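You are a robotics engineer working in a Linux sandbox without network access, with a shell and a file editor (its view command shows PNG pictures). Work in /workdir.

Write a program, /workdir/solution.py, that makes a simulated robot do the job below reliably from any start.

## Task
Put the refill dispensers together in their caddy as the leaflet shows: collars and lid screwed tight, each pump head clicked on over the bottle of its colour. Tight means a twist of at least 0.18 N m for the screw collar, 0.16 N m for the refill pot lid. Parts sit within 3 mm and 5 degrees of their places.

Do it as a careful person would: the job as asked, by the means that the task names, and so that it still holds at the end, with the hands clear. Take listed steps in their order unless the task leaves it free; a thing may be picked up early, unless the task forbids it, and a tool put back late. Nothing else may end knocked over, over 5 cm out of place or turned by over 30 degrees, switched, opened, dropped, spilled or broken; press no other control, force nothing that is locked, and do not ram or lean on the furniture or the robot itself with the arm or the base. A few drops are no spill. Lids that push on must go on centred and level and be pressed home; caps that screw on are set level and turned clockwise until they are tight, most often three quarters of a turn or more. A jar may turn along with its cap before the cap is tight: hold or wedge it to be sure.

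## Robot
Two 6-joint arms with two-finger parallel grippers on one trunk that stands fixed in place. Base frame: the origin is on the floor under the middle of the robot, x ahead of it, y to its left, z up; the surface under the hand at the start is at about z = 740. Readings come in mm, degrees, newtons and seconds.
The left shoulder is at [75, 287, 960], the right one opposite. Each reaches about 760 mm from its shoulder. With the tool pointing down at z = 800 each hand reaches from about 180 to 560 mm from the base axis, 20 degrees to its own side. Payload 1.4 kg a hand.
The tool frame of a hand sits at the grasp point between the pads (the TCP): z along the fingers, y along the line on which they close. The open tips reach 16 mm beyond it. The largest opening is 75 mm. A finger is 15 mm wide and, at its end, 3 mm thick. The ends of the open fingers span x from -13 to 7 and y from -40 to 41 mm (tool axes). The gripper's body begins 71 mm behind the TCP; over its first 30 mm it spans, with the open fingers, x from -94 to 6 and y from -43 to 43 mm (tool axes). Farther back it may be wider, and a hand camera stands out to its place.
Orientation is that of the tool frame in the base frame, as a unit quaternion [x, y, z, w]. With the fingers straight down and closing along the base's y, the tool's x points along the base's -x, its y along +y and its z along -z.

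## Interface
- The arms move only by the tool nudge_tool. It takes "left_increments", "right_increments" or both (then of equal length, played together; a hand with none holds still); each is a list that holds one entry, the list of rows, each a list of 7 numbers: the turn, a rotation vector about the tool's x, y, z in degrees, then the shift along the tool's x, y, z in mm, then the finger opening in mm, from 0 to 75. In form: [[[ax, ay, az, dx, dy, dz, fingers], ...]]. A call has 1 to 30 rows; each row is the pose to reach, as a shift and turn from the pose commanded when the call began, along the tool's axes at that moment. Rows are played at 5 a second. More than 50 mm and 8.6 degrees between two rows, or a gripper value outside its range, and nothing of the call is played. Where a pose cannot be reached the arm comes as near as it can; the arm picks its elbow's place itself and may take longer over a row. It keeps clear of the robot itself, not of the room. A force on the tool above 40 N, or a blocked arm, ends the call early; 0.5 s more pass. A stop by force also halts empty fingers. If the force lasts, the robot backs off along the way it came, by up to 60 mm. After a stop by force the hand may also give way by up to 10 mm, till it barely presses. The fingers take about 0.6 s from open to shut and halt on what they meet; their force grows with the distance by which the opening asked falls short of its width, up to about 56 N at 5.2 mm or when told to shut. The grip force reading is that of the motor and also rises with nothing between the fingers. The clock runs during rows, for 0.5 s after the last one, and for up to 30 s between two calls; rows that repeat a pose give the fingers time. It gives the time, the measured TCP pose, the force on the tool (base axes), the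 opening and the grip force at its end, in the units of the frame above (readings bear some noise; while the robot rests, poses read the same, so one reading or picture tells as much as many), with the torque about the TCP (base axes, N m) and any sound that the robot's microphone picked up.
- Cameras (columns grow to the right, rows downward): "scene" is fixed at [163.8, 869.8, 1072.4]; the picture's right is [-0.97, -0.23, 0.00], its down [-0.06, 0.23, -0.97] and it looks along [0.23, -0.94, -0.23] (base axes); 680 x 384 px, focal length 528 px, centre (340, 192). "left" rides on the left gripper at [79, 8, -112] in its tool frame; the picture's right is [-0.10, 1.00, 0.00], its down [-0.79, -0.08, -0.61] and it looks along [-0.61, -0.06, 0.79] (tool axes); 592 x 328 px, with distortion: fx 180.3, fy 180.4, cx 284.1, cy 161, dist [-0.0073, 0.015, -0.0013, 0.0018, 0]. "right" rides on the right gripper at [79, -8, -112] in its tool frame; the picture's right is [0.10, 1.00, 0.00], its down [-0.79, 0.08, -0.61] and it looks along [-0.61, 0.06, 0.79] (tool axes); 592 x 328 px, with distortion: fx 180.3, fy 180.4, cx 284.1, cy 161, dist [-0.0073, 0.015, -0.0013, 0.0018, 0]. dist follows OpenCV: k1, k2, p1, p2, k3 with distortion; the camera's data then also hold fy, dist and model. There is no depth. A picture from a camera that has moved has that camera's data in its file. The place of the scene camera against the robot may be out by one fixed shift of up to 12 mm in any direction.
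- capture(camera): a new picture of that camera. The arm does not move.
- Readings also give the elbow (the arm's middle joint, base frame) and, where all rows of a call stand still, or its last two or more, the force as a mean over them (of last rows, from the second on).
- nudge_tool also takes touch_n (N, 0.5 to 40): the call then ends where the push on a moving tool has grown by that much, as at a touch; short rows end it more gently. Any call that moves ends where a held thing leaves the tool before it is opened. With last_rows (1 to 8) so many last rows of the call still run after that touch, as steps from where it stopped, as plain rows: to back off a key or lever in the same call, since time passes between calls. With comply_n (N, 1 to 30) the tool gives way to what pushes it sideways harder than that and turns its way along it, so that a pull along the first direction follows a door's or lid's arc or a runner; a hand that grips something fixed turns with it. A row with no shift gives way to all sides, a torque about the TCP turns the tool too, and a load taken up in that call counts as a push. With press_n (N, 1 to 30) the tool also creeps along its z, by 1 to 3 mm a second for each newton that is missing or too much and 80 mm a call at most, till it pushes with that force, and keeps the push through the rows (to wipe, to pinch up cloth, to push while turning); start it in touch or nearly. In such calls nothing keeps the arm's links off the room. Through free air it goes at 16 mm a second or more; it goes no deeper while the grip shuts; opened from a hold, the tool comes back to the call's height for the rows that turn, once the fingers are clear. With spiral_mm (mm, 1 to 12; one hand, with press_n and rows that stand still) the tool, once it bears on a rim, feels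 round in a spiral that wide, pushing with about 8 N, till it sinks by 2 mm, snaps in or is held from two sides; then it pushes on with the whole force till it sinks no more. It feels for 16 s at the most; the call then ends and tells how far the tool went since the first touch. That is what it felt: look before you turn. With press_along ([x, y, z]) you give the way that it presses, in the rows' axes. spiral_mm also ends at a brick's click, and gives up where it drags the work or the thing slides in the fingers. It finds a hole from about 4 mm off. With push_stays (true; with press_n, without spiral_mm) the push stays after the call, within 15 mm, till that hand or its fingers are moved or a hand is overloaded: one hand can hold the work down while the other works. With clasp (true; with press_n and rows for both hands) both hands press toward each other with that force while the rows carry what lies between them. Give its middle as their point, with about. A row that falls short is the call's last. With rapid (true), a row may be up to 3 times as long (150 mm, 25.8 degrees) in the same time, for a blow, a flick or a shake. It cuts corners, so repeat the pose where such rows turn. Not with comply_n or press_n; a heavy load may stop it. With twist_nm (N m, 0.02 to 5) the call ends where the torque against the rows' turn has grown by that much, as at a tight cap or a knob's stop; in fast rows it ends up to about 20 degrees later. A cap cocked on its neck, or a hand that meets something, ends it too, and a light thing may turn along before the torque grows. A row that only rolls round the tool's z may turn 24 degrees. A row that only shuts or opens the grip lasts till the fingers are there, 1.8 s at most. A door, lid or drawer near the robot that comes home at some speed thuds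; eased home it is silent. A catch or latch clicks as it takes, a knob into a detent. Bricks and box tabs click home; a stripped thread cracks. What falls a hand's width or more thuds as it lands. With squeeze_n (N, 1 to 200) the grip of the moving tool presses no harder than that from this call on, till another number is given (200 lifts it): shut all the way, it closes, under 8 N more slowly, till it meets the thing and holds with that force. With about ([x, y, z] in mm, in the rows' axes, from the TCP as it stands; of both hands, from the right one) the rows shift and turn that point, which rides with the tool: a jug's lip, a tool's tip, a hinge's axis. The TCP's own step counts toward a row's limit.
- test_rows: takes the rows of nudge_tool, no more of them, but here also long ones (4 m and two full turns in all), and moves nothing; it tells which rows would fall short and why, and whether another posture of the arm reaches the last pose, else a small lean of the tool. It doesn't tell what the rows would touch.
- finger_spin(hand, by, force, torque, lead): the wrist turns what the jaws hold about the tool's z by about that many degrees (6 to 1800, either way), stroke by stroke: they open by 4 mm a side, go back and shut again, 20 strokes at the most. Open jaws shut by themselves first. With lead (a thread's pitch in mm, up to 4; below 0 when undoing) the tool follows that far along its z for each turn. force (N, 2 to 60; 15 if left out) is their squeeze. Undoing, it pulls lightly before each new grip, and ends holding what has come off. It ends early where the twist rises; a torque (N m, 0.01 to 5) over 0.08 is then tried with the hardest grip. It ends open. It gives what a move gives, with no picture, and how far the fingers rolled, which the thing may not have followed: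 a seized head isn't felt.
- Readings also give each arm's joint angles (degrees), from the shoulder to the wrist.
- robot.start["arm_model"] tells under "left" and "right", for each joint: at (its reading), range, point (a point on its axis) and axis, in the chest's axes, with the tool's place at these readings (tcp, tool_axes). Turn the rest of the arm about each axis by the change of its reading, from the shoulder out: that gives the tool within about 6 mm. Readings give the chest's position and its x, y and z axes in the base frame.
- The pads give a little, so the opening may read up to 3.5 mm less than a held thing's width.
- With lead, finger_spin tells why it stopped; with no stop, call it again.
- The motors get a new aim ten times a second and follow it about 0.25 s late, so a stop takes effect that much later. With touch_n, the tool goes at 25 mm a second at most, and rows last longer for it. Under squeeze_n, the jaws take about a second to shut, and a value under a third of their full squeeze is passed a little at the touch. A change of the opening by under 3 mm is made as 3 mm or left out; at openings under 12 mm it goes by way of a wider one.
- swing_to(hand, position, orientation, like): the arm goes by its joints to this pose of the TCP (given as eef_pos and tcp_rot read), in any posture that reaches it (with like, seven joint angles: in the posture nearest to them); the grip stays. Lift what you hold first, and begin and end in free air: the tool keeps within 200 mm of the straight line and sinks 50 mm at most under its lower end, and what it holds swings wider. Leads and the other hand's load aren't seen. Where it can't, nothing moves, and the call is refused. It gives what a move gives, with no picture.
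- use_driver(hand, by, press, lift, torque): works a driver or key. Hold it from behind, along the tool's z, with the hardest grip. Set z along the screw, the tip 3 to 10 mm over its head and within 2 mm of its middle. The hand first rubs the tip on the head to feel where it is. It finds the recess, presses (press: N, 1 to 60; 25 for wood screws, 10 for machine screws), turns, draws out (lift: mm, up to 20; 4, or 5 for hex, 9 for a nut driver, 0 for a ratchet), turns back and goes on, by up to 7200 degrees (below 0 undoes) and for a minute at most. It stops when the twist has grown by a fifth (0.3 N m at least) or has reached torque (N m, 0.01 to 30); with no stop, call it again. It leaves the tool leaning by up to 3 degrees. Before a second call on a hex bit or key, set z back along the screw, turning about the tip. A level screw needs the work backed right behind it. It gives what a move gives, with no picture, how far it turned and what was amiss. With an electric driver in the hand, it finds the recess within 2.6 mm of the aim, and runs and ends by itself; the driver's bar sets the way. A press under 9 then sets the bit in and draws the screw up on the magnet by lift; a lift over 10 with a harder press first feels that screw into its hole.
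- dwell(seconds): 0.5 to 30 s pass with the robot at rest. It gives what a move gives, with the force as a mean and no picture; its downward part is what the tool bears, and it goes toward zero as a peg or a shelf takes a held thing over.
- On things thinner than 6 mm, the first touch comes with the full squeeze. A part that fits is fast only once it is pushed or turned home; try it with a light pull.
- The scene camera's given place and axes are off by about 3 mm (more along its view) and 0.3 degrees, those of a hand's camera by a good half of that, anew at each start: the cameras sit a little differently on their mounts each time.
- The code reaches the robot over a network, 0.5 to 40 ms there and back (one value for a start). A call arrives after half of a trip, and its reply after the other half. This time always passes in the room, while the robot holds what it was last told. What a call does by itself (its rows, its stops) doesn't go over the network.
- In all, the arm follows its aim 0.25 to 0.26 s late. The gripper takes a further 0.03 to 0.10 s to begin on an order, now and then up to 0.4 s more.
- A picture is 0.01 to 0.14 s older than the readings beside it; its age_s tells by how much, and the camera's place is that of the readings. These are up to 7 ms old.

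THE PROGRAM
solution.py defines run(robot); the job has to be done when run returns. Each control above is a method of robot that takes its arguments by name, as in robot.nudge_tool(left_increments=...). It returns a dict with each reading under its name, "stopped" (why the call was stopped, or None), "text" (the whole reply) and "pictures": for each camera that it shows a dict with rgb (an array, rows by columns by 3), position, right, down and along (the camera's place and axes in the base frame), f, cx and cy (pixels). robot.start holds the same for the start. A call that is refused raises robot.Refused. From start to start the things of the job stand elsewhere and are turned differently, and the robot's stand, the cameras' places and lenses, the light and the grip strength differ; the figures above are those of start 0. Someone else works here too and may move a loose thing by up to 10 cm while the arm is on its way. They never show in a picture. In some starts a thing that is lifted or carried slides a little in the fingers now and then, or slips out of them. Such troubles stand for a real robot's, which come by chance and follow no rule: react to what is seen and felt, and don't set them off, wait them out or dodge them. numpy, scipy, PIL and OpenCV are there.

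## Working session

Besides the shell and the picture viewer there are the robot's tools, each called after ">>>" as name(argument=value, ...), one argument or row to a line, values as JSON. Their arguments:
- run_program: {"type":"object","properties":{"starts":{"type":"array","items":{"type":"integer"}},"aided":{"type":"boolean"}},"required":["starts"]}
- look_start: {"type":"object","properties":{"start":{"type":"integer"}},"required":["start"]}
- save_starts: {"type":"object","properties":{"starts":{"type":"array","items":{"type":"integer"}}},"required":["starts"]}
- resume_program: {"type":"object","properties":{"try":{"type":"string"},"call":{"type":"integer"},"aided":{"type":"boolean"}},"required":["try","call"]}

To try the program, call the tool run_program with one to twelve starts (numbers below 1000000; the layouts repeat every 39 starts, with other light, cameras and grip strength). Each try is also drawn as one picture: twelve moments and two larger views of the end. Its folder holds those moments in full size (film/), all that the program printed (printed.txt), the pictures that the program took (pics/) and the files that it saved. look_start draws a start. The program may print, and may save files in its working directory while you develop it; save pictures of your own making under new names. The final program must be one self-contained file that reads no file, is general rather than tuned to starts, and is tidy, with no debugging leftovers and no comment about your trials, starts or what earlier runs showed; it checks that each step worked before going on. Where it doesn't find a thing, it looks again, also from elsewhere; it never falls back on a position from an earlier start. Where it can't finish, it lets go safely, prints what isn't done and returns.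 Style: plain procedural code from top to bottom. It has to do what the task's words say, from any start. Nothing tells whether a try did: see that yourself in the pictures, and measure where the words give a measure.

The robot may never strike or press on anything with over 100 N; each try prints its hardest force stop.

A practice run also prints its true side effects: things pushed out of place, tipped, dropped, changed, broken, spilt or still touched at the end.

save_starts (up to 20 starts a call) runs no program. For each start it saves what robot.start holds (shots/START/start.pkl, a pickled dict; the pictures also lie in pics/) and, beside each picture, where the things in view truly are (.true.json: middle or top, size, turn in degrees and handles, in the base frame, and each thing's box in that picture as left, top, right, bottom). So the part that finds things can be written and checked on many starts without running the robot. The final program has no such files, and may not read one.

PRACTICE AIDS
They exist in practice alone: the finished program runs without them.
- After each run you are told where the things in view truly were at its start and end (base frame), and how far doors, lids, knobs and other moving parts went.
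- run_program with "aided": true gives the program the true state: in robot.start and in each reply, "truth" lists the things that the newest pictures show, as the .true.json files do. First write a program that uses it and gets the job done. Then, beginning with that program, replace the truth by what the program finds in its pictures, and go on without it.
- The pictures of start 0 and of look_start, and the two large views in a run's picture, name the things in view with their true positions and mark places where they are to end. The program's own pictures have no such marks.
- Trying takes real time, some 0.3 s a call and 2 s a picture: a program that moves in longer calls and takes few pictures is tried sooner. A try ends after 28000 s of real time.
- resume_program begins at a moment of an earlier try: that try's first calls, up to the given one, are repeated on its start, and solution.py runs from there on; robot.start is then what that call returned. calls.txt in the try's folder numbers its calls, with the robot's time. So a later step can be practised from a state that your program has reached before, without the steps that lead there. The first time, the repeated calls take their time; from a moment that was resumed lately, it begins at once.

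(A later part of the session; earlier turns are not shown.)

```bash
cd /workdir; cat src/20_shapes.py src/40_motion.py
```

```text
# ---------------------------------------------------------------- shapes

def box(x, y, z0, z1, cx=0.0, cy=0.0):
    return False, np.array([cx - x, cy - y, z0], float), np.array([cx + x, cy + y, z1], float)


def drum(radius, z0, z1):
    return True, np.array([-radius, -radius, z0], float), np.array([radius, radius, z1], float)


JARS = ("bottle", "pot")
POCKETS = (-93.0, -31.0, 31.0, 93.0)
POCKET_HALF = 20.55
POCKET_FLOOR = 8.0
CADDY_TOP = 30.0
BOARD_TOP = 8.0
RACK_Y = 65.0
RACK_HOLES = (-70.0, 0.0, 70.0)

# Each thing's origin is the middle of its foot. The caddy's logo and a head's nozzle face -y.
SOLIDS = {
    "caddy": [box(128, 38, 0, CADDY_TOP)],
    "bottle": [box(20, 20, 0, 80), drum(11.2, 80, 94)],
    "pot": [box(20, 20, 0, 45), drum(18, 45, 56)],
    "lid": [drum(21.7, 0, 16)],
    "collar": [drum(15, 0, 17)],
    "head": [drum(9, 0, 18), box(3, 9, 11.5, 16, cy=-17)],
    "insert": [drum(2, 0, 62), drum(6.5, 62, 80), drum(11.2, 80, 82.3), drum(6, 82.3, 97), drum(3, 97, 108.8)],
    "tray": [box(110, 100, 0, 8)],
    "board": [box(115, 110, 0, 8)],
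    "rack": [box(100, 15, 84, 90), box(3, 15, 0, 84, cx=-97), box(3, 15, 0, 84, cx=97)],
    "leaflet": [box(212, 100, low, low + 60, cy=100 + 0.35 * low) for low in range(0, 300, 60)],
    "wall": [box(600, 50, 0, 600, cy=50)],
    "cloth": [drum(30, 0, 60)],
    "shelf": [box(172, 440, 810, 897)],
}


@functools.lru_cache(None)
def extent(kind):
    """The middle and half size of the box round a kind of thing."""
    low, high = (pick([solid[i] for solid in SOLIDS[kind]], 0) for pick, i in ((np.min, 1), (np.max, 2)))
    return (low + high) / 2, (high - low) / 2


def edge_rows(points, along, first, second, radius, crease):
    """Edge samples: core point, direction, the two faces' normals, rounding, and whether the fold shows."""
    count = len(points)
    columns = [np.broadcast_to(v, (count, 3)) for v in (points, along, first, second)]
    return np.c_[np.hstack(columns), np.full(count, radius), np.full(count, crease)]


def spaced(a, b, gap):
    a, b = np.array(a, float), np.array(b, float)
    count = max(int(np.linalg.norm(b - a) / gap), 2)
    return a + np.linspace(0.1, 0.9, count)[:, None] * (b - a), unit(b - a)


def ring(radius, z, gap, face=1, wall=1, rounding=0.0, crease=True):
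    """A round rim between a face that looks up or down and a wall that looks out or in."""
    out = np.array([heading(a) for a in np.linspace(0, 360, int(2 * np.pi * radius / gap), endpoint=False)])
    core = (radius - wall * rounding) * out + (z - face * rounding) * UP
    return edge_rows(core, np.cross(UP, out), face * UP, wall * out, rounding, crease)


def flanks(radius, z0, z1, gap):
    points, along = spaced((0, 0, z0), (0, 0, z1), gap)
    return np.vstack([edge_rows(points, along, 0.0, 0.0, side * radius, False) for side in (-1, 1)])


def frame(x, y, z, gap, cx=0.0, cy=0.0, face=1, wall=1, rounding=0.0, crease=True):
    """A square rim, as ring gives a round one."""
    rows = []
    for turn, reach, half in ((0, x, y), (90, y, x), (180, x, y), (270, y, x)):
        out, across = heading(turn), heading(turn + 90) * (half - rounding)
        middle = [cx, cy, z - face * rounding] + out * (reach - wall * rounding)
        rows.append(edge_rows(*spaced(middle - across, middle + across, gap), face * UP, wall * out, rounding, crease))
    return np.vstack(rows)


def posts(x, y, z0, z1, gap, rounding=0.0):
    """The four upright edges of a box."""
    rows = []
    for first, second in itertools.product(map(heading, (0, 180)), map(heading, (90, 270))):
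        corner = (x - rounding) * first + (y - rounding) * second
        rows.append(edge_rows(*spaced(corner + UP * z0, corner + UP * z1, gap), first, second, rounding, False))
    return np.vstack(rows)


def jar(shoulder_z, top, neck, mouth, label, foot=1.8, rounding=5):
    rows = [frame(20, 20, shoulder_z, 4, rounding=rounding, crease=False),
            frame(20, 20, foot, 3, face=-1, rounding=rounding, crease=False), posts(20, 20, foot, shoulder_z, 4, rounding),
            ring(neck, top, 3, crease=False), ring(mouth, top, 2.5, wall=-1), flanks(neck, shoulder_z + 1, top - 1, 3)]
    half, low, high = label
    for turn in range(0, 360, 90):
        out, across = heading(turn), heading(turn + 90)
        corners = [20 * out + a * across + z * UP for a, z in ((-half, low), (half, low), (half, high), (-half, high))]
        rows += [edge_rows(*spaced(corners[i - 1], corners[i], 3.5), out, out, 0.0, True) for i in range(4)]
    return np.vstack(rows)


def cap(radius, top, rounding, bore, gap):
    return np.vstack([ring(radius, top, gap, rounding=rounding, crease=False), flanks(radius, 1, top - 1, gap),
                      ring(radius, 0, gap, face=-1, crease=False), ring(bore, 0, 0.6 * gap, face=-1, wall=-1)])


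EDGES = {
    "caddy": np.vstack([frame(POCKET_HALF, POCKET_HALF, CADDY_TOP, 6, cx, wall=-1) for cx in POCKETS]
                       + [frame(128, 38, CADDY_TOP, 9)]),
    "tray": frame(110, 100, BOARD_TOP, 12, crease=False),
    "board": frame(115, 110, BOARD_TOP, 12, crease=False),
    "rack": np.vstack([frame(100, 15, 90, 5), posts(100, 15, 8, 86, 8)]),
    "bottle": jar(79, 94, 11.1, 7.7, (15.45, 40.1, 62.1)),
    "pot": jar(45.3, 56, 17.8, 14.25, (15.5, 24.5, 41)),
    "lid": cap(21.7, 16, 0.5, 18.7, 3),
    "collar": np.vstack([cap(15, 17, 0.3, 12, 2.5), ring(6.25, 17, 1.5, wall=-1)]),
    "head": np.vstack([cap(9, 18, 2.5, 3.2, 1.8), frame(3, 8.5, 11.5, 1.6, cy=-17.5, face=-1, crease=False),
                       frame(3, 8.5, 16, 1.6, cy=-17.5, crease=False)]),
    "insert": np.vstack([flanks(2, 0, 58, 7), flanks(6.5, 62, 80, 3), flanks(5.9, 82, 97, 2.5), flanks(2.9, 97, 108.8, 2.5),
                         ring(2, 0, 0.5, face=-1, crease=False), ring(6.5, 62, 1.5, face=-1, rounding=1, crease=False),
                         ring(11.25, 81.3, 2.5, face=-1, crease=False), ring(11.25, 82.3, 2.5, crease=False),
                         ring(5.9, 97, 2, crease=False), ring(2.9, 108.8, 1.5, rounding=0.5, crease=False)]),
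}
# By what share blur and shine may make a thing look larger or smaller than it is.
SWELL = {"bottle": 0.015, "pot": 0.015, "lid": 0.02, "collar": 0.03, "head": 0.04, "insert": 0.02, "caddy": 0.002, "rack": 0.002}


def outline(kind, eye):
    """Points and directions of the edges that a thing shows to an eye, all in the thing's frame."""
    core, along, first, second, rest = np.split(EDGES[kind], [3, 6, 9, 12], axis=1)
    ray = unit(eye - core)
    facing = np.array([(first * ray).sum(1), (second * ray).sum(1)])
    aside, middle = unit(np.cross(along, ray)), first + second
    aside *= np.where((aside * middle).sum(1) < 0, -1, 1)[:, None]
    both = facing.min(0) > 0.12
    points = core + rest[:, :1] * np.where(both[:, None], unit(middle), aside)
    shown = np.where(both, rest[:, 1] > 0, (facing.max(0) > 0.12) | ~middle.any(1))
    return points, along, shown & ~is_hidden(eye, points, kind, -1.5)


def seat_pose(pocket, height):
    """The pose, in the caddy's frame, of a part that sits at a height in a pocket."""
    return pose([POCKETS[pocket], 0, POCKET_FLOOR + height])


def is_hidden(eye, points, kind, grow):
    """Which points a thing, grown by a margin, hides from the eye; all in the thing's frame."""
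    ray = points - eye
    ray = np.where(np.abs(ray) < 1e-9, 1e-9, ray)
    hidden = np.zeros(len(points), bool)
    for is_round, low, high in SOLIDS[kind]:
        t0, t1 = (low - grow - eye) / ray, (high + grow - eye) / ray
        near, far = np.minimum(t0, t1).max(1), np.maximum(t0, t1).min(1)
        if is_round:
            a, b = (ray[:, :2] ** 2).sum(1), ray[:, :2] @ eye[:2]
            root = np.sqrt(np.maximum(b * b - a * (eye[:2] @ eye[:2] - (high[0] + grow) ** 2), 0))
            near, far = np.maximum(near, (-b - root) / a), np.minimum(far, (-b + root) / a)
        hidden |= (near < far) & (near < 1) & (far > 0)
    return hidden


def finger_corners(side, opening):
    """Two convex pieces of a finger in the tool frame: its tip and its root."""
    def level(z, front, thick):
        return [(x, side * (opening / 2 + t), z) for x, t in ((7, 0), (7, thick), (front, 0), (front, 3))]
    return (np.array(level(16, -6, 3) + level(-20, -42, 11)),
            np.array(level(-20, -42, 11) + level(-48, -74, 19) + level(-62, -94, 24) + level(-70, -94, 24)))


# ---------------------------------------------------------------- moving

def read_pose(reply, hand):
    return pose(reply[hand + "_eef_pos"], Rotation.from_quat(reply[hand + "_tcp_rot"]).as_matrix())


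def take(reply):
    """Keeps a reply's readings, and follows on which side of its backlash each joint lies."""
    S.reading = reply
    for hand in SIDE:
        q = np.delete(reply[hand + "_joint angles"], 2)
        J = jacobian(hand, q)
        weighted = J.T * [0.15, 0.15, 0.15, 0.6, 0.6, 0.6]
        q = q + np.linalg.solve(weighted @ J + np.eye(6), weighted @ difference(read_pose(reply, hand), forward(hand, q)))
        S.slack[hand] = np.clip(S.slack[hand] - (q - S.q.get(hand, q)), -BACKLASH, BACKLASH)
        S.q[hand] = q
    return reply


def call(control, **arguments):
    try:
        return take(getattr(S.robot, control)(**arguments))
    except S.robot.Refused as refusal:
        raise Mishap(f"the robot has refused: {refusal}") from None


def tool(hand):
    return tool_at(hand, S.q[hand] + S.slack[hand])


def aim(hand):
    return tool_at(hand, S.aim[hand])


def width(hand):
    return S.reading[hand + "_width"]


def filled(hand, joints, shift=46.0, turn=8.2):
    """The joints from the aim on, with rows put in where a step is longer than this."""
    rows = [S.aim[hand]]
    for q in joints:
        step = difference(forward(hand, q), forward(hand, rows[-1]))
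        count = int(max(np.linalg.norm(step[:3]) / shift, np.linalg.norm(step[3:]) / turn)) + 1
        rows += list(np.linspace(rows[-1], q, count + 1)[1:])
    return rows[1:]


def aim_here(hand):
    """Sets the robot's command, which is not known exactly after a call that ended early, to where the arm is."""
    S.aim[hand] = S.q[hand]
    T = forward(hand, S.aim[hand])
    call("swing_to", hand=hand, position=T[:3, 3].tolist(), orientation=Rotation.from_matrix(T[:3, :3]).as_quat().tolist(),
         like=S.reading[hand + "_joint angles"])
    note("  aim here", difference(forward(hand, S.q[hand]), T), width(hand))


def play(hand, joints, opening=None, wait=0, **options):
    """Runs the arm through a list of joint readings; tells whether a twist that was asked for stopped it.

    The fingers go to their opening after so many rows as wait says.
    """
    joints, before = filled(hand, joints), S.opening[hand]
    S.opening[hand] = before if opening is None else float(opening)
    openings = [before] * wait + [S.opening[hand]] * len(joints)
    for first in range(0, len(joints), 30):
        back = inverse(forward(hand, S.aim[hand]))
        steps = [back @ forward(hand, q) for q in joints[first:first + 30]]
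        rows = [[*rot_vector(D[:3, :3]).tolist(), *D[:3, 3].tolist(), fingers] for D, fingers in zip(steps, openings[first:])]
        reply = call("nudge_tool", **{hand + "_increments": [rows]}, **options)
        S.aim[hand] = joints[first:first + 30][-1]
        if reply["stopped"] or "out of reach" in reply["text"]:
            aim_here(hand)
            if not reply["stopped"]:
                raise Mishap("the arm has fallen short")
        if S.holding[hand] and width(hand) < 3:
            raise Mishap("it has slipped out of the fingers")
        if reply["stopped"] and "twist_nm" not in options:
            raise Mishap("the arm has been stopped")
        if reply["stopped"]:
            return True
    return False


def check_way(hand):
    """Makes sure that the hand, which should have moved through free air, is not held up."""
    lag = difference(forward(hand, S.q[hand]), forward(hand, S.aim[hand] - S.load[hand]))[:3]
    if np.linalg.norm(lag) > 10 and np.linalg.norm(S.reading[hand + "_wrist_force"]) > 7.5:
        raise Mishap("something is in the way")


def eased(count):
    """Shares of a way that begins and ends gently."""
    t = np.arange(1, count + 1) / count
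    return t - 0.7 * np.sin(2 * np.pi * t) / (2 * np.pi)


def straight(hand, A, B, pace=30.0):
    """The joints along a straight way at up to pace mm a row, or None where it leaves the reach."""
    step = difference(B, A)
    count = int(np.ceil(1.7 * max(np.linalg.norm(step[:3]) / pace, np.linalg.norm(step[3:]) / 7.0, 0.1)))
    joints = [joints_at(hand, moved(A, share * step)) for share in eased(count)]
    return joints if min(map(joint_room, joints)) > 0 else None


def sweep(hand, a, b):
    """The joints from a to b, each turning evenly."""
    poses = [forward(hand, a + share * (b - a)) for share in np.linspace(0, 1, 7)]
    steps = np.array([difference(B, A) for A, B in zip(poses, poses[1:])])
    rows = max(np.linalg.norm(steps[:, :3], axis=1).max() / 44, np.linalg.norm(steps[:, 3:], axis=1).max() / 8, 0.1)
    return [a + share * (b - a) for share in eased(int(np.ceil(1.7 * 6 * rows)))]


def go(hand, T, opening=None, pace=30.0, **options):
    joints = straight(hand, aim(hand), T, pace)
    if joints is None:
        raise Mishap("a pose is out of reach")
    return play(hand, joints + joints[-1:], opening, **options)


def set_fingers(hand, opening, **options):
    return play(hand, [S.aim[hand]] * 2, opening, **options)


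def look(hand):
    lens = S.robot.capture(camera=hand)["pictures"][hand]
    return make_view(hand, lens, S.q[hand] + S.slack[hand], width(hand))


def begin(robot):
    S.robot, S.q, S.wood, S.things, S.working, S.front_known = robot, {}, {}, [], None, False
    S.slack = {hand: np.zeros(6) for hand in SIDE}
    S.load = {hand: np.zeros(6) for hand in SIDE}
    S.zero = {hand: np.zeros(6) for hand in SIDE}
    S.stand = {hand: np.eye(4) for hand in SIDE}
    S.flange = {hand: np.eye(4) for hand in SIDE}
    S.holding = {hand: None for hand in SIDE}
    take(robot.start)
    S.aim = dict(S.q)
    S.opening = {hand: 75.0 for hand in SIDE}


def lead_for(hand, q, force, point):
    """By how many degrees the aim has to lead the soft joints for a force at a point of the tool."""
    J = jacobian(hand, q + S.zero[hand], apply(forward(hand, q + S.zero[hand]), point))
    return np.degrees(J[:3].T @ force) / 1000 / STIFFNESS


def creep(hand, T, pace=4.0):
    """A slow straight move from where the tool is, with friction and load made up for."""
    way = straight(hand, tool(hand), T, pace)
    if way is None:
        raise Mishap("a pose is out of reach")
    extra = (FRICTION + BACKLASH) * np.tanh((way[-1] - S.q[hand] - S.slack[hand]) / 0.12) + S.load[hand]
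    play(hand, [q + extra for q in way + way[-1:]])
    check_way(hand)


def settle(hand, T, tolerance=0.7, point=np.zeros(3), tries=6):
    """Creeps till a point that rides with the tool lies where pose T puts it; gives the miss."""
    for attempt in range(tries + 1):
        miss = np.linalg.norm((apply(tool(hand), point) - apply(T, point)) * [1, 1, 0.5])
        if miss < tolerance or attempt == tries or attempt > 1 and miss > 3:
            return miss
        creep(hand, T)


def shift(hand, vector, pace=30.0, **options):
    """Moves the aim, and with it the tool, by a vector."""
    T = aim(hand)
    return go(hand, pose(T[:3, 3] + vector, T[:3, :3]), pace=pace, **options)
```

```bash
cd /workdir; cat src/55_finding.py src/60_clear.py
```

```text
# ---------------------------------------------------------------- finding things

CELL = 3.0
XS, YS = np.arange(130, 740, CELL), np.arange(-690, 690, CELL)
NUMBERS = itertools.count()
LYING = rot_x(90)
# The ways in which a kind of thing can rest, as turns from upright.
RESTS = {"bottle": [np.eye(3), LYING], "pot": [np.eye(3), LYING, rot_x(180)],
         "lid": [np.eye(3), rot_x(180)], "collar": [np.eye(3), LYING, rot_x(180)],
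         "head": [np.eye(3), rot_x(180), LYING @ rot_z(76.5), LYING @ rot_z(-76.5)], "insert": [rot_x(83.5)],
         "caddy": [np.eye(3)]}
UPRIGHT = {"bottle": 0.15, "pot": 0.2, "lid": 0.08, "collar": 0.08, "head": 0.04, "insert": 0.0}  # how much likelier that is


def new_thing(kind, T=None, colour=None):
    thing = SimpleNamespace(number=next(NUMBERS), kind=kind, T=T, colour=colour, held=None, match=1.0, seat=None, failed=[])
    S.things.append(thing)
    return thing


def things_of(*kinds):
    return [thing for thing in S.things if thing.kind in kinds and thing.T is not None]


@functools.lru_cache(None)
def hulls(kind):
    """The corners of each convex piece of a thing."""
    return [np.array([high[0] * heading(a) + z * UP for a in range(0, 360, 30) for z in (low[2], high[2])] if is_round
                     else list(itertools.product(*zip(low, high)))) for is_round, low, high in SOLIDS[kind]]


def silhouette(view, kind, T, corner=(0, 0), size=None):
    """The pixels that a thing at pose T covers, in the whole picture or in a window of it."""
    mask = np.zeros(size or view.free.shape, np.uint8)
    for points in hulls(kind):
        points = apply(T, points)
        if ((points - view.camera[:3, 3]) @ view.camera[:3, 2]).min() > 5:
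            pixels = np.clip(project(view.lens, view.camera, points) - corner, -2000, 2000)
            cv2.fillConvexPoly(mask, cv2.convexHull(np.round(8 * pixels).astype(np.int32)), 1, shift=3)
    return mask


def unexplained(view, thing):
    """The part of a picture in which neither the gripper nor another known thing shows."""
    covered = sum(silhouette(view, other.kind, other.T) for other in things_of("rack", *RESTS) if other is not thing)
    return (view.free > 0) & (cv2.dilate(covered, np.ones((3, 3), np.uint8)) == 0)


def share_maps(views, names, z, masks=None):
    """For each colour and each cell of a level plane, the share of the views that show the colour there."""
    grid = np.stack(np.broadcast_arrays(XS[:, None], YS[None, :], float(z)), -1)
    total = np.zeros(grid.shape[:2] + (len(names) + 1,))
    for view, mask in zip(views, masks or [view.free > 0 for view in views]):
        layers = np.dstack([mask & colours(view)[name] for name in names] + [mask]).astype(np.float32)
        ray = view.camera[:3, 3] - grid
        steepness = np.maximum(ray[..., 2], 0) / np.linalg.norm(ray, axis=2)
        total += sample(layers, project(view.lens, view.camera, grid)) * (steepness ** 3 * (steepness > 0.25))[..., None]
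    return np.moveaxis(total[..., :-1] / (total[..., -1:] + 0.01), -1, 0).astype(np.float32)


def best_patch(layers, yaws, allowed):
    """The level pose at which rectangles, each (map, x from, x to, y from, y to, weight), hold the most."""
    best, reach = (-np.inf, None), 80
    offsets = np.stack(np.meshgrid(*[CELL * np.arange(-reach, reach + 1)] * 2, indexing="ij"), -1)
    for yaw in yaws:
        x, y = np.moveaxis(offsets @ rot_z(yaw)[:2, :2], -1, 0)
        score = 0
        for image, x0, x1, y0, y1, weight in layers:
            inside = np.clip(np.minimum.reduce([x - x0, x1 - x, y - y0, y1 - y]) / CELL + 0.5, 0, 1)
            score = score + cv2.filter2D(image, -1, (weight * inside).astype(np.float32), borderType=cv2.BORDER_CONSTANT)
        i, j = np.unravel_index(np.where(allowed, score, -np.inf).argmax(), score.shape)
        if score[i, j] > best[0]:
            best = score[i, j], pose([XS[i], YS[j], TABLE], rot_z(yaw))
    return best[1]


def find_furniture(views):
    """Finds the boards, the rack, the leaflet, the walls, the cloth and the table's front edge."""
    wood, grey, white = share_maps(views, ("wood", "grey", "white"), TABLE + 4)
    x, y = np.meshgrid(XS, YS, indexing="ij")
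    new_thing("shelf", np.eye(4))
    for kind, side in (("tray", y > 0), ("board", y < 0)):
        a, b = extent(kind)[1][:2]
        layers = [(grey - wood, -a, a, -b, b, 1), (wood, -a - 20, a + 20, -b - 20, b + 20, 1), (wood, -a, a, -b, b, -1)]
        board = new_thing(kind, best_patch(layers, range(-120, -59, 2), side))
        board.T = fit_edges(board, board.T, views, [4, 4, 0.1, 0.01, 0.01, 2], (4, 3, 2, 2)).T
    new_thing("rack", board.T @ pose([0, RACK_Y, BOARD_TOP]))
    layers = [(white - wood, -210, 210, 0, 25, 1), (wood - white, -235, 235, -25, 0, 1),
              (wood - white, -250, -215, 0, 25, 1), (wood - white, 215, 250, 0, 25, 1)]
    new_thing("leaflet", best_patch(layers, range(-110, -69, 2), x > 450))
    pink = share_maps(views, ("pink",), TABLE + 25)[0]
    cloth = cv2.erode((pink > 0.7).astype(np.uint8), cv2.getStructuringElement(cv2.MORPH_ELLIPSE, (21, 21)))
    rim = cloth > cv2.erode(cloth, np.ones((3, 3), np.uint8))
    for place in np.c_[x[rim], y[rim]]:
        if all(np.linalg.norm(place - other.T[:2, 3]) > 35 for other in things_of("cloth")):
            new_thing("cloth", pose([*place, TABLE]))
    middle = (XS > board.T[0, 3] - 150) & (XS < board.T[0, 3] + 100)
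    walled = ((grey + white)[middle] > 0.5).mean(0) > 0.6
    for turn, side, near in ((0, 1, things_of("tray")[0]), (180, -1, board)):
        beyond = side * YS[walled & (side * (YS - near.T[1, 3]) > 150)]
        new_thing("wall", pose([400, side * (beyond.min(initial=700) - 8), TABLE], rot_z(turn)))
    front = XS[(wood[:, np.abs(YS) < 300] > 0.7).mean(1) > 0.6].min()
    patches = cv2.connectedComponents((pink > 0.5).astype(np.uint8))[1]
    S.table = (x > front) & ~np.isin(patches, patches[cloth > 0])


def ground_at(points, rim=3.0):
    """The height of the table, or of a board or its rim, under points."""
    inside = np.max([(extent(board.kind)[1][:2] - np.abs(apply(inverse(board.T), points)[..., :2])).min(-1)
                     for board in things_of("tray", "board")], 0)
    return TABLE + (inside > 0) * (BOARD_TOP + rim * (inside < 5))


def middle_of(kind):
    return UP * extent(kind)[0][2]


def centre(thing):
    return apply(thing.T, middle_of(thing.kind))


def resting(kind, R, place):
    """The pose of a thing, turned by R, that rests with its middle over a place."""
    lowest = (np.vstack(hulls(kind)) @ R[2]).min()
    return pose([*(place[:2] - R[:2] @ middle_of(kind)), ground_at([*place[:2], TABLE], 0) - lowest], R)


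def likeness(thing, T, windows):
    """How well a thing at pose T matches a patch of its colour in the windows, from 0 to 1; each may be a little off."""
    both = either = 0.0
    for w in windows:
        shape = silhouette(w.view, thing.kind, T, w.corner, w.open.shape)
        inside, around = (cv2.matchTemplate(w.padded, mask.astype(np.float32), cv2.TM_CCORR)
                          for mask in (shape, cv2.dilate(shape, w.margin) - shape))
        shown = np.count_nonzero(shape & w.open)
        best = (w.discount * inside / (shown + around + 1)).argmax()
        both += w.weight * min(inside.flat[best], shown) * w.discount.flat[best]
        either += w.weight * (shown + around.flat[best])
    return both / max(either, 1e-9)


def windows_round(thing, point, views, masks):
    """The best few views of a point, each cut down to what lies near it."""
    windows, radius = [], np.linalg.norm(np.vstack(hulls(thing.kind)) - middle_of(thing.kind), axis=1).max() + 7
    cross = np.vstack([np.eye(3), -np.eye(3)])
    for view, mask in zip(views, masks):
        ray = point - view.camera[:3, 3]
        distance, squareness = np.linalg.norm(ray), unit(ray) @ view.camera[:3, 2] * -unit(ray)[2]
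        around = project(view.lens, view.camera, point + radius * cross @ view.camera[:3, :3].T)
        low, high = np.clip([around.min(0), around.max(0) + 1], 0, mask.shape[::-1]).astype(int)
        core = sample(mask.astype(np.float32), project(view.lens, view.camera, point + 0.35 * radius * cross)).mean()
        if core > 0.6 and squareness > 0.25 and (high - low).min() > 4:
            cut = np.s_[low[1]:high[1], low[0]:high[0]]
            colour = (colours(view)[thing.colour] & mask)[cut].astype(np.uint8)
            gap = int((3600 if thing.kind in JARS else 400) / distance) // 2 * 2 + 1
            colour = cv2.morphologyEx(np.pad(colour, gap), cv2.MORPH_CLOSE, np.ones((gap, gap), np.uint8))[gap:-gap, gap:-gap] & mask[cut]
            shifts = np.arange(-3, 4) * distance / view.lens["f"]
            windows.append(SimpleNamespace(view=view, corner=low, open=mask[cut], padded=np.pad(colour, 3).astype(np.float32),
                                           margin=np.ones((int(1000 / distance) * 2 + 3,) * 2, np.uint8), rank=distance / (core ** 2 * squareness),
                                           discount=1 - 0.004 * np.add.outer(shifts ** 2, shifts ** 2),
                                           weight=(core * squareness) ** 2 / np.prod(np.ptp(around, axis=0)) / distance))
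    return sorted(windows, key=lambda w: w.rank)[:4]


def climb(thing, R, place, windows):
    """Shifts and turns a resting thing for as long as it covers its colour better."""
    x = np.array([place[0], place[1], 0.0])
    best = likeness(thing, resting(thing.kind, R, x), windows)
    for size in (5, 2.5, 1.2):
        for step in size * np.vstack([np.diag([1, 1, 3]), np.diag([-1, -1, -3])]):
            for _ in range(4):
                score = likeness(thing, resting(thing.kind, rot_z((x + step)[2]) @ R, x + step), windows)
                if score <= best:
                    break
                x, best = x + step, score
    return best, resting(thing.kind, rot_z(x[2]) @ R, x)


def spots_for(thing, views, masks):
    """The places where the views show a patch of the thing's colour and about its size."""
    size, points = min(extent(thing.kind)[1][0], 16) / CELL, []
    taken = [other for other in things_of("leaflet", "wall", "cloth", *RESTS) if other is not thing]
    for z in TABLE + np.array({"bottle": (70, 25), "pot": (50, 25)}.get(thing.kind, (13,))):
        share = share_maps(views, (thing.colour,), z, masks)[0]
        score = cv2.GaussianBlur(share, (0, 0), 0.6 * size) - cv2.GaussianBlur(share, (0, 0), 2.5 * size)
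        peaks = np.argwhere(S.table & (score > 0.08) & (score == cv2.dilate(score, np.ones((11, 11), np.uint8))))
        spots = [np.array([XS[i], YS[j], TABLE + 4 + middle_of(thing.kind)[2]]) for i, j in sorted(peaks, key=lambda p: -score[tuple(p)])]
        points += [spot for spot in spots if all(gap_to(other, np.r_[spot, 0][None]) > 3 for other in taken)
                   and all(np.linalg.norm(spot - point) > 8 for point in points)][:5]
    return points


def edge_match(thing, T, views):
    """The pose near T that the views bear out by their edges, each on its own, and how well they do."""
    others = [other for other in things_of("rack", *RESTS) if other is not thing]
    fits = [fit_edges(thing, T, [view], [3, 3, 0.3, 0.1, 0.1, 8], (4, 3, 2, 2), others, SWELL[thing.kind]) for view in views]
    step = np.median([difference(fit.T, T) for fit in fits], 0) * [1, 1, 0, 0, 0, 1]
    return sum(fit.match * fit.count for fit in fits) / (sum(fit.count for fit in fits) + 5), moved(T, step)


def find(thing, views, near=None):
    """Looks for a thing that rests on the table or a board, and notes its pose; tells whether it is there."""
    masks, found, checked = [unexplained(view, thing) for view in views], [], []
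    for point in spots_for(thing, views, masks):
        windows = windows_round(thing, point, views, masks)
        for rest in RESTS[thing.kind] if windows and (near is None or np.linalg.norm((point - near)[:2]) < 25) else ():
            turns = sorted((rot_z(yaw) @ rest for yaw in range(0, 360, 20)),
                           key=lambda R: -likeness(thing, resting(thing.kind, R, point), windows))
            found.append((*climb(thing, turns[0], point, windows), windows))
    for score, T, windows in sorted(found, key=lambda item: -item[0])[:5]:
        for yaw in (0, -25, 25) if thing.kind in JARS else (0,):
            match, fitted = edge_match(thing, turned(T, apply(T, middle_of(thing.kind)), yaw * UP), [w.view for w in windows[:3]])
            checked.append((score + match + UPRIGHT[thing.kind] * (T[2, 2] > 0.9), score, match, fitted))
    checked.sort(key=lambda item: -item[0])
    note("  find", thing.kind, thing.colour, [(round(float(m), 2), round(float(s), 2), T[:2, 3].round().tolist(), round(tilt_of(T))) for t, s, m, T in checked[:5]])
    if not checked or checked[0][0] < 1.1 or checked[0][2] < 0.42:
        return False
    thing.score, _, _, thing.T = checked[0]
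    thing.seat = None
    return True
# ---------------------------------------------------------------- keeping clear

@functools.lru_cache(None)
def gripper_balls(opening):
    """Balls that make up the hand, as rows of centre and radius in the tool frame."""
    balls = []
    for z in (16, 10, 3, -4, -12, -20, -29, -38, -48, -56, -62, -70):
        front = np.interp(-z, (-16, 20, 48, 62), (-6, -42, -74, -94))
        thick = np.interp(-z, (-16, 20, 48, 62), (3, 11, 22, 26))
        thin = np.interp(-z, (20, 48), (3, thick))
        for share in np.linspace(0, 1, int((7 - front) / 12) + 2):
            for outward in (0, thick + share * (thin - thick)):
                balls += [(7 + share * (front - 7), side * (opening / 2 + outward), z, 0) for side in (-1, 1)]
    balls += [(x, y, -86, 16) for x in (-79, -56, -32, -9) for y in (-28, -9, 9, 28)]
    balls += [(-44, 0, -120, 32), (-44, 0, -166, 45), (87, 0, -123, 25)] + [(x, 0, -127, 8) for x in (5, 25, 45)]
    return np.array(balls)


@functools.lru_cache(None)
def thing_balls(kind):
    """Points on a thing's skin, in the form of gripper_balls."""
    points = []
    for is_round, low, high in SOLIDS[kind]:
        for z in np.linspace(low[2], high[2], int((high[2] - low[2]) / 12) + 2):
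            if is_round:
                points += [high[0] * heading(angle) + z * UP for angle in range(0, 360, 45)]
            else:
                xs, ys = (np.linspace(low[i], high[i], int((high[i] - low[i]) / 14) + 2) for i in (0, 1))
                points += [(x, y, z) for x in xs for y in ys[[0, -1]]] + [(x, y, z) for x in xs[[0, -1]] for y in ys]
    return np.c_[points, np.zeros(len(points))]


def placed(T, balls):
    return np.c_[apply(T, balls[:, :3]), balls[:, 3]]


def gap_to(thing, balls):
    """The least distance between balls and a thing."""
    local = (balls[:, :3] - thing.T[:3, 3]) @ thing.T[:3, :3]
    nearest = np.inf
    for is_round, low, high in SOLIDS[thing.kind]:
        out = np.abs(local - (low + high) / 2) - (high - low) / 2
        if is_round:
            out = np.c_[np.hypot(local[:, 0], local[:, 1]) - high[0], out[:, 2]]
        distance = np.linalg.norm(np.maximum(out, 0), axis=1) + np.minimum(out.max(1), 0)
        nearest = min(nearest, (distance - balls[:, 3]).min())
    return nearest


def clearance(balls, skip=()):
    """The least distance between balls and the things that stand about, up to 40."""
    nearest = 40.0
    low, high = (balls[:, :3] - balls[:, 3:]).min(0) - nearest, (balls[:, :3] + balls[:, 3:]).max(0) + nearest
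    for thing in things_of("shelf", "leaflet", "wall", "cloth", "rack", *RESTS):
        if thing.held is None and thing not in skip:
            middle, half = extent(thing.kind)
            middle, half = apply(thing.T, middle), np.abs(thing.T[:3, :3]) @ half
            if (middle + half > low).all() and (middle - half < high).all():
                nearest = min(nearest, gap_to(thing, balls))
    return nearest


def headroom(balls):
    """How far the lowest ball is over the table or a board."""
    return (balls[:, 2] - balls[:, 3] - ground_at(balls[:, :3])).min()


def hand_balls(hand):
    """The hand with what it holds."""
    balls, load = gripper_balls(round(width(hand))), S.holding[hand]
    return balls if load is None else np.vstack([balls, placed(load.held, thing_balls(load.kind))])


def drawn_in(hand, T):
    """The pose, brought toward the shoulder as far as the arm's reach asks for; or None."""
    inward = unit((shoulder(hand) - T[:3, 3]) * [1, 1, 0])
    for distance in range(0, 160, 10):
        nearer = pose(T[:3, 3] + distance * inward, T[:3, :3])
        if joint_room(joints_at(hand, nearer)) > 3:
            return nearer
    return None


def travel(hand, goal, opening=None):
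    """Takes the hand up, across and down to the goal, no higher than it must go to clear everything."""
    if S.working not in (None, hand):
        travel(S.working, parking_pose(S.working))
    S.working = hand
    start, balls = aim(hand), hand_balls(hand)
    if opening is not None:
        balls = np.vstack([balls, gripper_balls(round(opening))])
    enough = min(4, *(clearance(placed(T, balls)) - 1 for T in (start, goal)))
    is_plumb = np.abs(difference(goal, start)[[0, 1, 3, 4, 5]]).max() < 8
    ways = [(0, [S.aim[hand]], way) for way in [straight(hand, start, goal, 20)] if way and is_plumb]
    for height in () if ways else np.arange(min(start[2, 3], goal[2, 3]), 1100, 20):
        a, b = (drawn_in(hand, raised(T, max(height - T[2, 3], 0))) for T in (start, goal))
        up, down = (None, None) if a is None or b is None else (straight(hand, start, a, 25), straight(hand, b, goal, 20))
        if up and down:
            qa, qb = up[-1], joints_at(hand, b)
            across = np.vstack([placed(tool_at(hand, q), balls) for q in np.linspace(qa, qb, 4 + int(np.abs(qb - qa).max() / 2.5))])
            ends = clearance(np.vstack([placed(tool_at(hand, q), balls) for q in up + down]))
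            lack = max(17 - min(clearance(across), headroom(across)), 0) + 3 * max(enough - ends, 0)
            ways.append((lack, up, sweep(hand, qa, qb) + down))
            if lack == 0:
                break
    lack, up, onward = min(ways, key=lambda way: way[0], default=(np.inf, None, None))
    if lack > 0:
        note("  travel lacks", round(lack, 1))
    if lack > 25:
        raise Mishap("there is no free way")
    play(hand, up + onward + onward[-1:], opening, len(up) - 1)
    check_way(hand)


def stance_cost(hand, T, opening, rise, skip=(), wanted=12.0):
    """How bad it is to come down from a height to pose T and work there; infinite where it cannot be done."""
    q = joints_at(hand, T)
    room = joint_room(q)
    if room < 4 or (room := min(room, joint_room(joints_at(hand, raised(T, rise))))) < 4:
        return np.inf
    balls = placed(T, gripper_balls(round(opening)))
    column = np.vstack([balls + [0, 0, z, 0] for z in np.linspace(0, rise, int(np.ceil(rise / 15)) + 1)])
    gap = min(clearance(column, skip), headroom(balls[balls[:, 3] > 0]))
    if gap < wanted / 4:
        return np.inf
    return (max(22 - room, 0) / 12) ** 2 + (3 * max(1 - gap / wanted, 0)) ** 2 + (q[5] / 100) ** 2
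```

```bash
cd /workdir; cat src/62_looking.py src/65_grips.py
```

```text
# ---------------------------------------------------------------- looking closely

def hidden_share(eye, target, blinds):
    """How much of what lies round a point these things hide from an eye."""
    points = target + 8 * np.vstack([np.eye(3), -np.eye(3)])
    return np.any([is_hidden(apply(inverse(b.T), eye), apply(inverse(b.T), points), b.kind, 3) for b in blinds], 0).mean()


def viewpoint(target, distance, skip=(), direction=None):
    """The best hand and pose for a picture of a point, if asked from a direction; and how bad they are."""
    best = np.inf, None, None
    blinds = [thing for thing in things_of("rack", *RESTS) if thing not in skip]
    hands = [hand for hand in SIDE if S.holding[hand] is None]
    for hand, yaw, pitch, lean, extra in itertools.product(hands, (0, -35, 35, -70, 70), (12, 25, 0, 38, 50), (19, 7), (0, 35, 70)):
        R = tool_axes(bearing(target - shoulder(hand)) + yaw, pitch)
        ray = R @ rot_y(-lean) @ UP
        eye = target - (distance + extra) * ray
        cost = 0.5 * (hand != S.working) + (extra / 40) ** 2 + 4 * (pitch > 40)
        cost += 12 * (1 + ray @ direction) if direction is not None else (yaw / 90) ** 2 + ((pitch + lean - 30) / 25) ** 2
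        T = pose(eye - R @ MOUNT[hand][:3, 3], R)
        if cost < best[0] and (cost := cost + stance_cost(hand, T, 75, 0, wanted=35)) < best[0]:
            best = min(best, (cost + 8 * hidden_share(eye, target, blinds), hand, T), key=lambda option: option[0])
    return best


def look_at(target, distance, skip=(), direction=None):
    _, hand, T = viewpoint(target, distance, skip, direction)
    if hand is None:
        raise Mishap("no hand can get a view of the place")
    travel(hand, T, 75)
    return look(hand)


def slant(angle):
    """The direction of a camera that looks down at a slant, from the robot's side or by an angle beside it."""
    return unit(UP - 0.6 * heading(angle))


def standing(thing, loose):
    """The freedoms of a thing that stands on something."""
    is_round = thing.kind in ("lid", "collar", "insert") and abs(thing.T[2, 2]) > 0.9
    return [loose, loose, 0.3, 0.1, 0.1, 0.01 if is_round else loose * (3 if thing.kind == "head" else 1)]


def refit(thing, views, spread, reaches=(4, 3, 2, 2), scatter=0.0):
    """Fits a thing anew near where it is thought to be; tells whether the views bear that out, None where they hide it."""
    others = [other for other in things_of("rack", *RESTS) if other is not thing]
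    shifts = [np.zeros(3)] + [scatter * heading(angle) for angle in range(0, 360, 60) if scatter]
    starts = [moved(thing.T, np.r_[shift, 0, 0, yaw]) for shift in shifts for yaw in ((0, -8, 8) if thing.kind == "head" else (0,))]
    fits = [fit_edges(thing, T, views, spread, reaches, others, swell=SWELL[thing.kind]) for T in starts]
    fit = max(fits, key=lambda fit: fit.match)
    note("  refit", thing.kind, fit.count, round(fit.match, 2), round(fit.size, 3), difference(fit.T, thing.T))
    if fit.count < 12:
        return None
    if fit.match < (0.55 if thing.kind in ("caddy", "rack") else 0.45):
        return False
    thing.T, thing.match = fit.T, fit.match
    if thing is S.caddy:
        follow_caddy()
    return True


def rack_places():
    return [things_of("rack")[0].T @ pose([along, 0, 10]) for along in RACK_HOLES]


def in_rack(thing):
    return thing.kind == "insert" and thing.seat is None and thing.T[2, 2] > 0.9


def resight(thing, views, loose, reaches=(4, 3, 2, 2), scatter=0.0):
    """Like refit for a thing that stands about; an insert in the rack is placed by the rack."""
    if in_rack(thing):
        rack, board = things_of("rack")[0], things_of("board")[0]
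        if refit(rack, views[-1:], [4, 4, 1, 0.2, 0.2, 2], (6, 4, 3, 2, 2), 6):
            board.T = pose([*apply(rack.T, [0, -RACK_Y, 0])[:2], TABLE], rot_z(bearing(rack.T[:, 0])))
            for insert in filter(in_rack, things_of("insert")):
                insert.T = min(rack_places(), key=lambda T: np.linalg.norm((T - insert.T)[:3, 3]))
            loose, reaches, scatter = 0.3, (2, 2), 0
    return refit(thing, views, standing(thing, loose), reaches, scatter)


def sweeps(last):
    """Ever more pictures in which to look for a thing: round its last place, then all over the table."""
    if last is not None:
        yield [look_at(last, 300, direction=slant(angle)) for angle in (-50, 50)]
    board, tray = things_of("board")[0], things_of("tray")[0]
    sides = [(board, -1), (tray, 1)] if last is None or last[1] < 0 else [(tray, 1), (board, -1)]
    for near, side in sides:
        yield [look_at(near.T[:3, 3] + [x, side * y, 0], 270, direction=unit(UP - [0.4, 0, 0]))
               for x, y in ((-90, 110), (150, 90), (150, -90), (-90, -110), (-60, -280), (120, -280))]


def locate(thing):
    """Finds a loose thing from close by, and looks farther round where it is not at its last place."""
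    last = None if thing.T is None else centre(thing)
    distance = 190 + np.linalg.norm(extent(thing.kind)[1])
    views = [] if last is None else [look_at(last, distance, [thing])]
    if views and in_rack(thing) and resight(thing, views, 3, scatter=4):
        return
    if views and find(thing, views, last) and thing.score > 1.5 and thing.T[2, 2] > 0.9:
        return
    for views in itertools.chain([views] if views else [], sweeps(last)):
        if find(thing, views):
            place = centre(thing)
            close = [look_at(place, distance, [thing], slant(angle)) for angle in (-45, 45)]
            if find(thing, close, place):
                return
    thing.T = None
    raise Mishap("it is not to be seen")


def follow_caddy():
    """Moves what sits in the caddy along with it."""
    for thing in S.things:
        if thing.seat is not None:
            thing.T = seat_at(*thing.seat)


def seat_at(pocket, height):
    return S.caddy.T @ seat_pose(pocket, height)


def likely_caddies(views):
    """Poses near which the views may show the caddy, going by its empty pockets and by the colours of its jars."""
    jars, yaw = [jar for jar in things_of(*JARS) if jar.seat], bearing(S.caddy.T[:, 0])
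    guesses = [pose(T[:3, 3], rot_z(yaw + wrap(bearing(T[:, 0]) - yaw, 180))) @ pose([along, 0, 0])
               for view in views if len(jars) < 3 for _, T in caddy_guesses(view)[:2] for along in (0, -62, 62)]
    layers = []
    for jar in jars:
        share, x = share_maps(views, (jar.colour,), jar.T[2, 3] + SOLIDS[jar.kind][0][2][2])[0], POCKETS[jar.seat[0]]
        layers += [(share, x - 20, x + 20, -20, 20, 2), (share, x - 32, x + 32, -32, 32, -0.7)]
    if layers:
        T = best_patch(layers, yaw + np.arange(-60, 61, 4), True)
        guesses += [T] + [moved(T, np.r_[size * heading(angle), 0, 0, 0]) for size in (9, 18) for angle in range(0, 360, 45)]
    return guesses


def locate_caddy():
    """Finds the caddy from close by, and looks farther round where it is not at its last place."""
    caddy, inside = S.caddy, [thing for thing in S.things if thing.seat]
    enough = 0.75 - 0.035 * min(len(inside), 4)

    def shows(view):
        return refit(caddy, [view], standing(caddy, 5), (6, 4, 3, 2, 2)) and caddy.match > enough

    first = look_at(centre(caddy), 260, inside + [caddy])
    if shows(first):
        return
    for views in itertools.chain([[first]], sweeps(centre(caddy))):
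        fits = [fit_edges(caddy, T, views, standing(caddy, 10), (7, 5, 3, 2, 2), inside) for T in likely_caddies(views)]
        best = max(fits, key=lambda fit: fit.match * (fit.count > 60))
        note("  caddy search", len(views), best.count, best.match, difference(best.T, caddy.T))
        if best.match > enough and best.count > 60:
            caddy.T = best.T
            follow_caddy()
            if shows(look_at(centre(caddy), 260, inside + [caddy])):
                return
    raise Mishap("the caddy is not to be seen")


def lettering(view, side):
    """How much more fine detail the middle of a long side of the caddy has than the wood round it."""
    along, up = np.meshgrid(np.arange(-60, 60.1, 0.5), np.arange(4, 26.1, 0.5))
    face = apply(S.caddy.T, np.stack([along, np.full_like(along, 38 * side), up], -1))
    light = np.log(sample(view.image.mean(2), project(view.lens, view.camera, face), cv2.INTER_CUBIC).clip(0) + 4)
    detail = np.abs(cv2.GaussianBlur(light, (0, 0), 1.5, sigmaY=2.5) - cv2.GaussianBlur(light, (0, 0), 6, sigmaY=2.5))
    band = np.abs(up - 15) < 5
    return np.percentile(detail[band & (np.abs(along) < 26)], 75) / np.percentile(detail[np.abs(along) > 32], 75)


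def find_front():
    """Tells the caddy's front by its logo, and turns its pose round where that is on the other side."""
    caddy, votes = S.caddy, []
    faces = [(side, apply(caddy.T, [0, 38 * side, 15]), unit(1.3 * side * caddy.T[:3, 1] + UP)) for side in (-1, 1)]
    side, middle, direction = min(faces, key=lambda face: viewpoint(face[1], 150, [caddy], face[2])[0])
    for turn in (0, -25, 25):
        view = look_at(middle, 150, [caddy], rot_z(turn) @ direction)
        if not refit(caddy, [view], standing(caddy, 5), (6, 4, 3, 2, 2)):
            raise Mishap("it is not where it was")
        votes.append(np.log(lettering(view, side) / 1.7))
        note("  lettering", side, np.exp(votes[-1]) * 1.7)
        if abs(sum(votes)) > 0.35:
            break
    if (sum(votes) > 0) == (side > 0):
        caddy.T = caddy.T @ pose([0, 0, 0], rot_z(180))
# ---------------------------------------------------------------- choosing grips

# Width, height of the pads' middle over the foot, and how far that point lies beyond the TCP.
GRIP = {"bottle": (40, 60, 0), "pot": (40, 35, 7), "lid": (43.4, 11, 8), "collar": (30, 11.5, 8),
        "head": (18, 11.5, 8), "insert": (12, 97, 8), "caddy": (21, 23, 6)}
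# From what height a thing is taken, and from what height it is put.
RISE = {"bottle": (60, 45), "pot": (50, 45), "lid": (45, 30), "collar": (45, 50), "head": (45, 30),
        "insert": (95, 100), "caddy": (45, 20)}
# After what turn about its axis a thing looks the same, as far as grips go.
PERIOD = {"bottle": 90, "pot": 90, "lid": 15, "collar": 15, "insert": 15, "head": 360, "caddy": 360}
ENDWISE = (13.5, 166.5, 193.5, 346.5)  # grips on a head from its back to the tip of its nozzle


def grips(kind, rolls):
    """The grips on a kind of thing, as the hand's yaw, pitch and roll in the thing's frame."""
    yaws = {"caddy": (90, 270), "head": (65, 90, 115, 262, 270, 278) + ENDWISE}.get(kind, range(0, 360, PERIOD[kind]))
    low, high = {"caddy": (7.5, 45), "insert": (-45, 60)}.get(kind, (-180, 180))
    return itertools.product(yaws, np.arange(low, high, 7.5), rolls)


def grip_width(kind, yaw):
    return 35 if yaw in ENDWISE else GRIP[kind][0]


@functools.lru_cache(None)
def grip_pose(kind, yaw, pitch, roll=0):
    """The tool's pose in the frame of a thing that it grips."""
    _, height, beyond = GRIP[kind]
    R = tool_axes(yaw, pitch, roll)
    if yaw in ENDWISE:
        return pose([0, -8.5, 14] - R @ [-4, 0, 10], R)
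    return pose(height * UP - beyond * R[:, 2], R)


def sinking(T, opening):
    """By how much a pose has to be raised for the fingers to stay off the ground."""
    return max(2.5 - headroom(placed(T, gripper_balls(round(opening)))), 0)


def stack_at(T):
    """The things that stand on the upright axis through pose T."""
    return [thing for thing in things_of(*RESTS) if np.linalg.norm((thing.T - T)[:2, 3]) < 8]


def stances(thing, places, putting, seated=False, rolls=(0,)):
    """For each hand and grip, the cheapest of the places (cost, pose) at which it can take or put the thing."""
    kind, best = thing.kind, {}
    for extra, T in places:
        skip = [thing] + (stack_at(T) if seated else []) + (things_of("rack") if kind == "insert" and T[2, 2] > 0.9 else [])
        for grip in grips(kind, rolls):
            yaw, pitch, roll = grip
            P, opening = T @ grip_pose(kind, *grip), grip_width(kind, yaw) + (10 if putting else 17)
            if P[2, 2] > -0.55 or abs(P[2, 1]) > 0.1 + abs(roll) / 57 or seated and yaw in ENDWISE:
                continue
            sink = sinking(P, opening) if P[2, 3] < TABLE + 45 else 0
            base = extra + ((180 - tilt_of(P)) / 28) ** 2 + (sink / (4 if putting else 2.2)) ** 2 + (roll / 12) ** 2
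            base += 1.5 * np.cos(np.radians(yaw)) ** 2 * seated + 2 * (yaw in ENDWISE)
            base += (kind == "head") * seated * (max(abs(pitch) - 15, 0) / 5) ** 2
            base += sum(5 * (np.abs(difference(P, failed)) < 15).all() for failed in thing.failed)
            for hand in SIDE:
                known = best.get((hand, grip), (np.inf,))[0]
                if sink < (9 if putting else 5.5) and base < known:
                    cost = base + stance_cost(hand, raised(P, sink), opening, RISE[kind][putting], skip)
                    if cost < known and not putting and kind != "insert":
                        eye = (P @ MOUNT[hand])[:3, 3]
                        cost += sum(1.5 * hidden_share(eye + UP * z, apply(T, middle_of(kind)), things_of("rack")) for z in (0, 12, 45))
                    if cost < known:
                        best[hand, grip] = cost, T
    return best


def link(kind, takes, puts, slack=(0,)):
    """The cheapest way to take and put with one grip; the thing may be let go askew by the slack."""
    ends, plan = {}, SimpleNamespace(cost=np.inf)
    for ((hand, put), (cost, T)), askew in itertools.product(puts.items(), slack):
        key, end = (hand, put[0] % PERIOD[kind], wrap(put[1] + askew), put[2]), (cost + (askew / 7) ** 2, put, T)
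        ends[key] = min(ends.get(key, end), end, key=lambda option: option[0])
    for (hand, take), (cost, _) in takes.items():
        more, put, T = ends.get((hand, take[0] % PERIOD[kind], *take[1:]), (np.inf, None, None))
        if cost + more < plan.cost:
            plan = SimpleNamespace(cost=cost + more, hand=hand, take=take, put=put, goal=T,
                                   turn=grip_pose(kind, *put) @ inverse(grip_pose(kind, *take)))
    return plan


def room_map(skip):
    """For each cell of the table, how far it is to the nearest thing or edge."""
    free = S.table.astype(np.uint8)
    for thing in things_of("tray", "board", "leaflet", "wall", "rack", *RESTS):
        for points in hulls(thing.kind) if thing is not skip else ():
            cells = cv2.convexHull(np.round((apply(thing.T, points)[:, 1::-1] - [YS[0], XS[0]]) / CELL).astype(np.int32))
            cv2.drawContours(free, [cells], 0, 0, 1 if thing.kind in ("tray", "board") else -1)
    return CELL * cv2.distanceTransform(free, cv2.DIST_L2, 5)


def room_for(kind, R, spots, room):
    """How much room a thing, turned by R, has on each of the spots."""
    points = spots[:, None] + ((thing_balls(kind)[:, :3] - middle_of(kind)) @ R.T)[:, :2]
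    return sample(room, (points[..., ::-1] - [YS[0], XS[0]]) / CELL).min(1)


def free_places(thing, R, room, count):
    """Places (cost, pose) in easy reach where the thing, turned by R, has room to rest."""
    spots = np.array(list(itertools.product(range(270, 520, 15), range(-480, 481, 15))), float)
    gaps = room_for(thing.kind, R, spots, room)
    costs = (np.maximum(45 - gaps, 0) / 16) ** 2 + np.where(gaps > 9, 0, np.inf)
    costs += (np.linalg.norm(spots - centre(thing)[:2], axis=1) / 300) ** 2
    costs += np.min([((np.linalg.norm(spots - shoulder(hand)[:2], axis=1) - 350) / 70) ** 2 for hand in SIDE], 0)
    places = []
    while len(places) < count and costs.min() < np.inf:
        spot = spots[costs.argmin()]
        places.append((costs.min(), resting(thing.kind, R, spot)))
        costs[np.linalg.norm(spots - spot, axis=1) < 70] = np.inf
    return places


def plan_relay(thing, puts):
    """The best move to another place on the table, from where the thing can go on or at least lies better.

    A small thing that stands far out may be taken with the fingers leaning sideways.
    """
    kind, room, best = thing.kind, room_map(thing), SimpleNamespace(total=np.inf)
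    takes = stances(thing, [(0, thing.T)], False)
    if kind in ("lid", "collar", "head") and abs(thing.T[2, 2]) > 0.9 and min(takes.values(), default=[99], key=lambda take: take[0])[0] > 6:
        takes = stances(thing, [(0, thing.T)], False, rolls=(0, -8, 8, -16, 16))
    rolls = {grip[2] for _, grip in takes}
    for rest in sorted(RESTS[kind], key=lambda R: -R[2, 2]):
        yaws = range(0, PERIOD[kind] if rest[2, 2] > 0.9 else 360, 30)
        places = sorted((place for yaw in yaws for place in free_places(thing, rot_z(yaw) @ rest, room, 3)), key=lambda p: p[0])
        for cost, T in places if rest[2, 2] > thing.T[2, 2] - 0.2 and rest[2, 2] < thing.T[2, 2] + 1.3 else ():
            dead_end = 40 + tilt_of(T) / 2
            if cost + 2 + dead_end * (rest[2, 2] < 0.9) * (best.total < 40) < best.total:
                plan = link(kind, takes, stances(thing, [(cost, T)], True, rolls=rolls), (0,) if kind == "caddy" else (0, -7.5, 7.5, -15, 15))
                if plan.cost < best.total:
                    plan.total = plan.cost + min(link(kind, stances(thing, [(0, T)], False), puts).cost, dead_end)
                    best = min(best, plan, key=lambda option: option.total)
    return best


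def caddy_places():
    """Places (cost, pose) for the caddy at which both hands can work on it."""
    room, places = room_map(S.caddy), []
    spots = np.array(list(itertools.product(range(300, 481, 15), range(-150, 166, 15))), float)
    for yaw in range(0, 181, 10):
        pockets = spots[:, None] + np.outer(POCKETS, heading(yaw)[:2])
        left, right = (np.linalg.norm(pockets - shoulder(hand)[:2], axis=2) for hand in SIDE)
        costs = (np.maximum(np.c_[right[:, :3] - 400, left[:, :3] - 460, left[:, 3] - 420], 0) ** 2).sum(1) / 40 ** 2
        costs += (np.maximum(320 - pockets[..., 0], 0) ** 2).sum(1) / 25 ** 2 + 2 * np.cos(np.radians(yaw)) ** 2
        gaps = room_for("caddy", rot_z(yaw), spots, room)
        costs += (np.maximum(35 - gaps, 0) / 14) ** 2
        places += [(cost, pose([*spot, TABLE], rot_z(yaw))) for cost, spot, gap in zip(costs, spots, gaps) if gap > 11]
    return sorted(places, key=lambda place: place[0])[:10]
```

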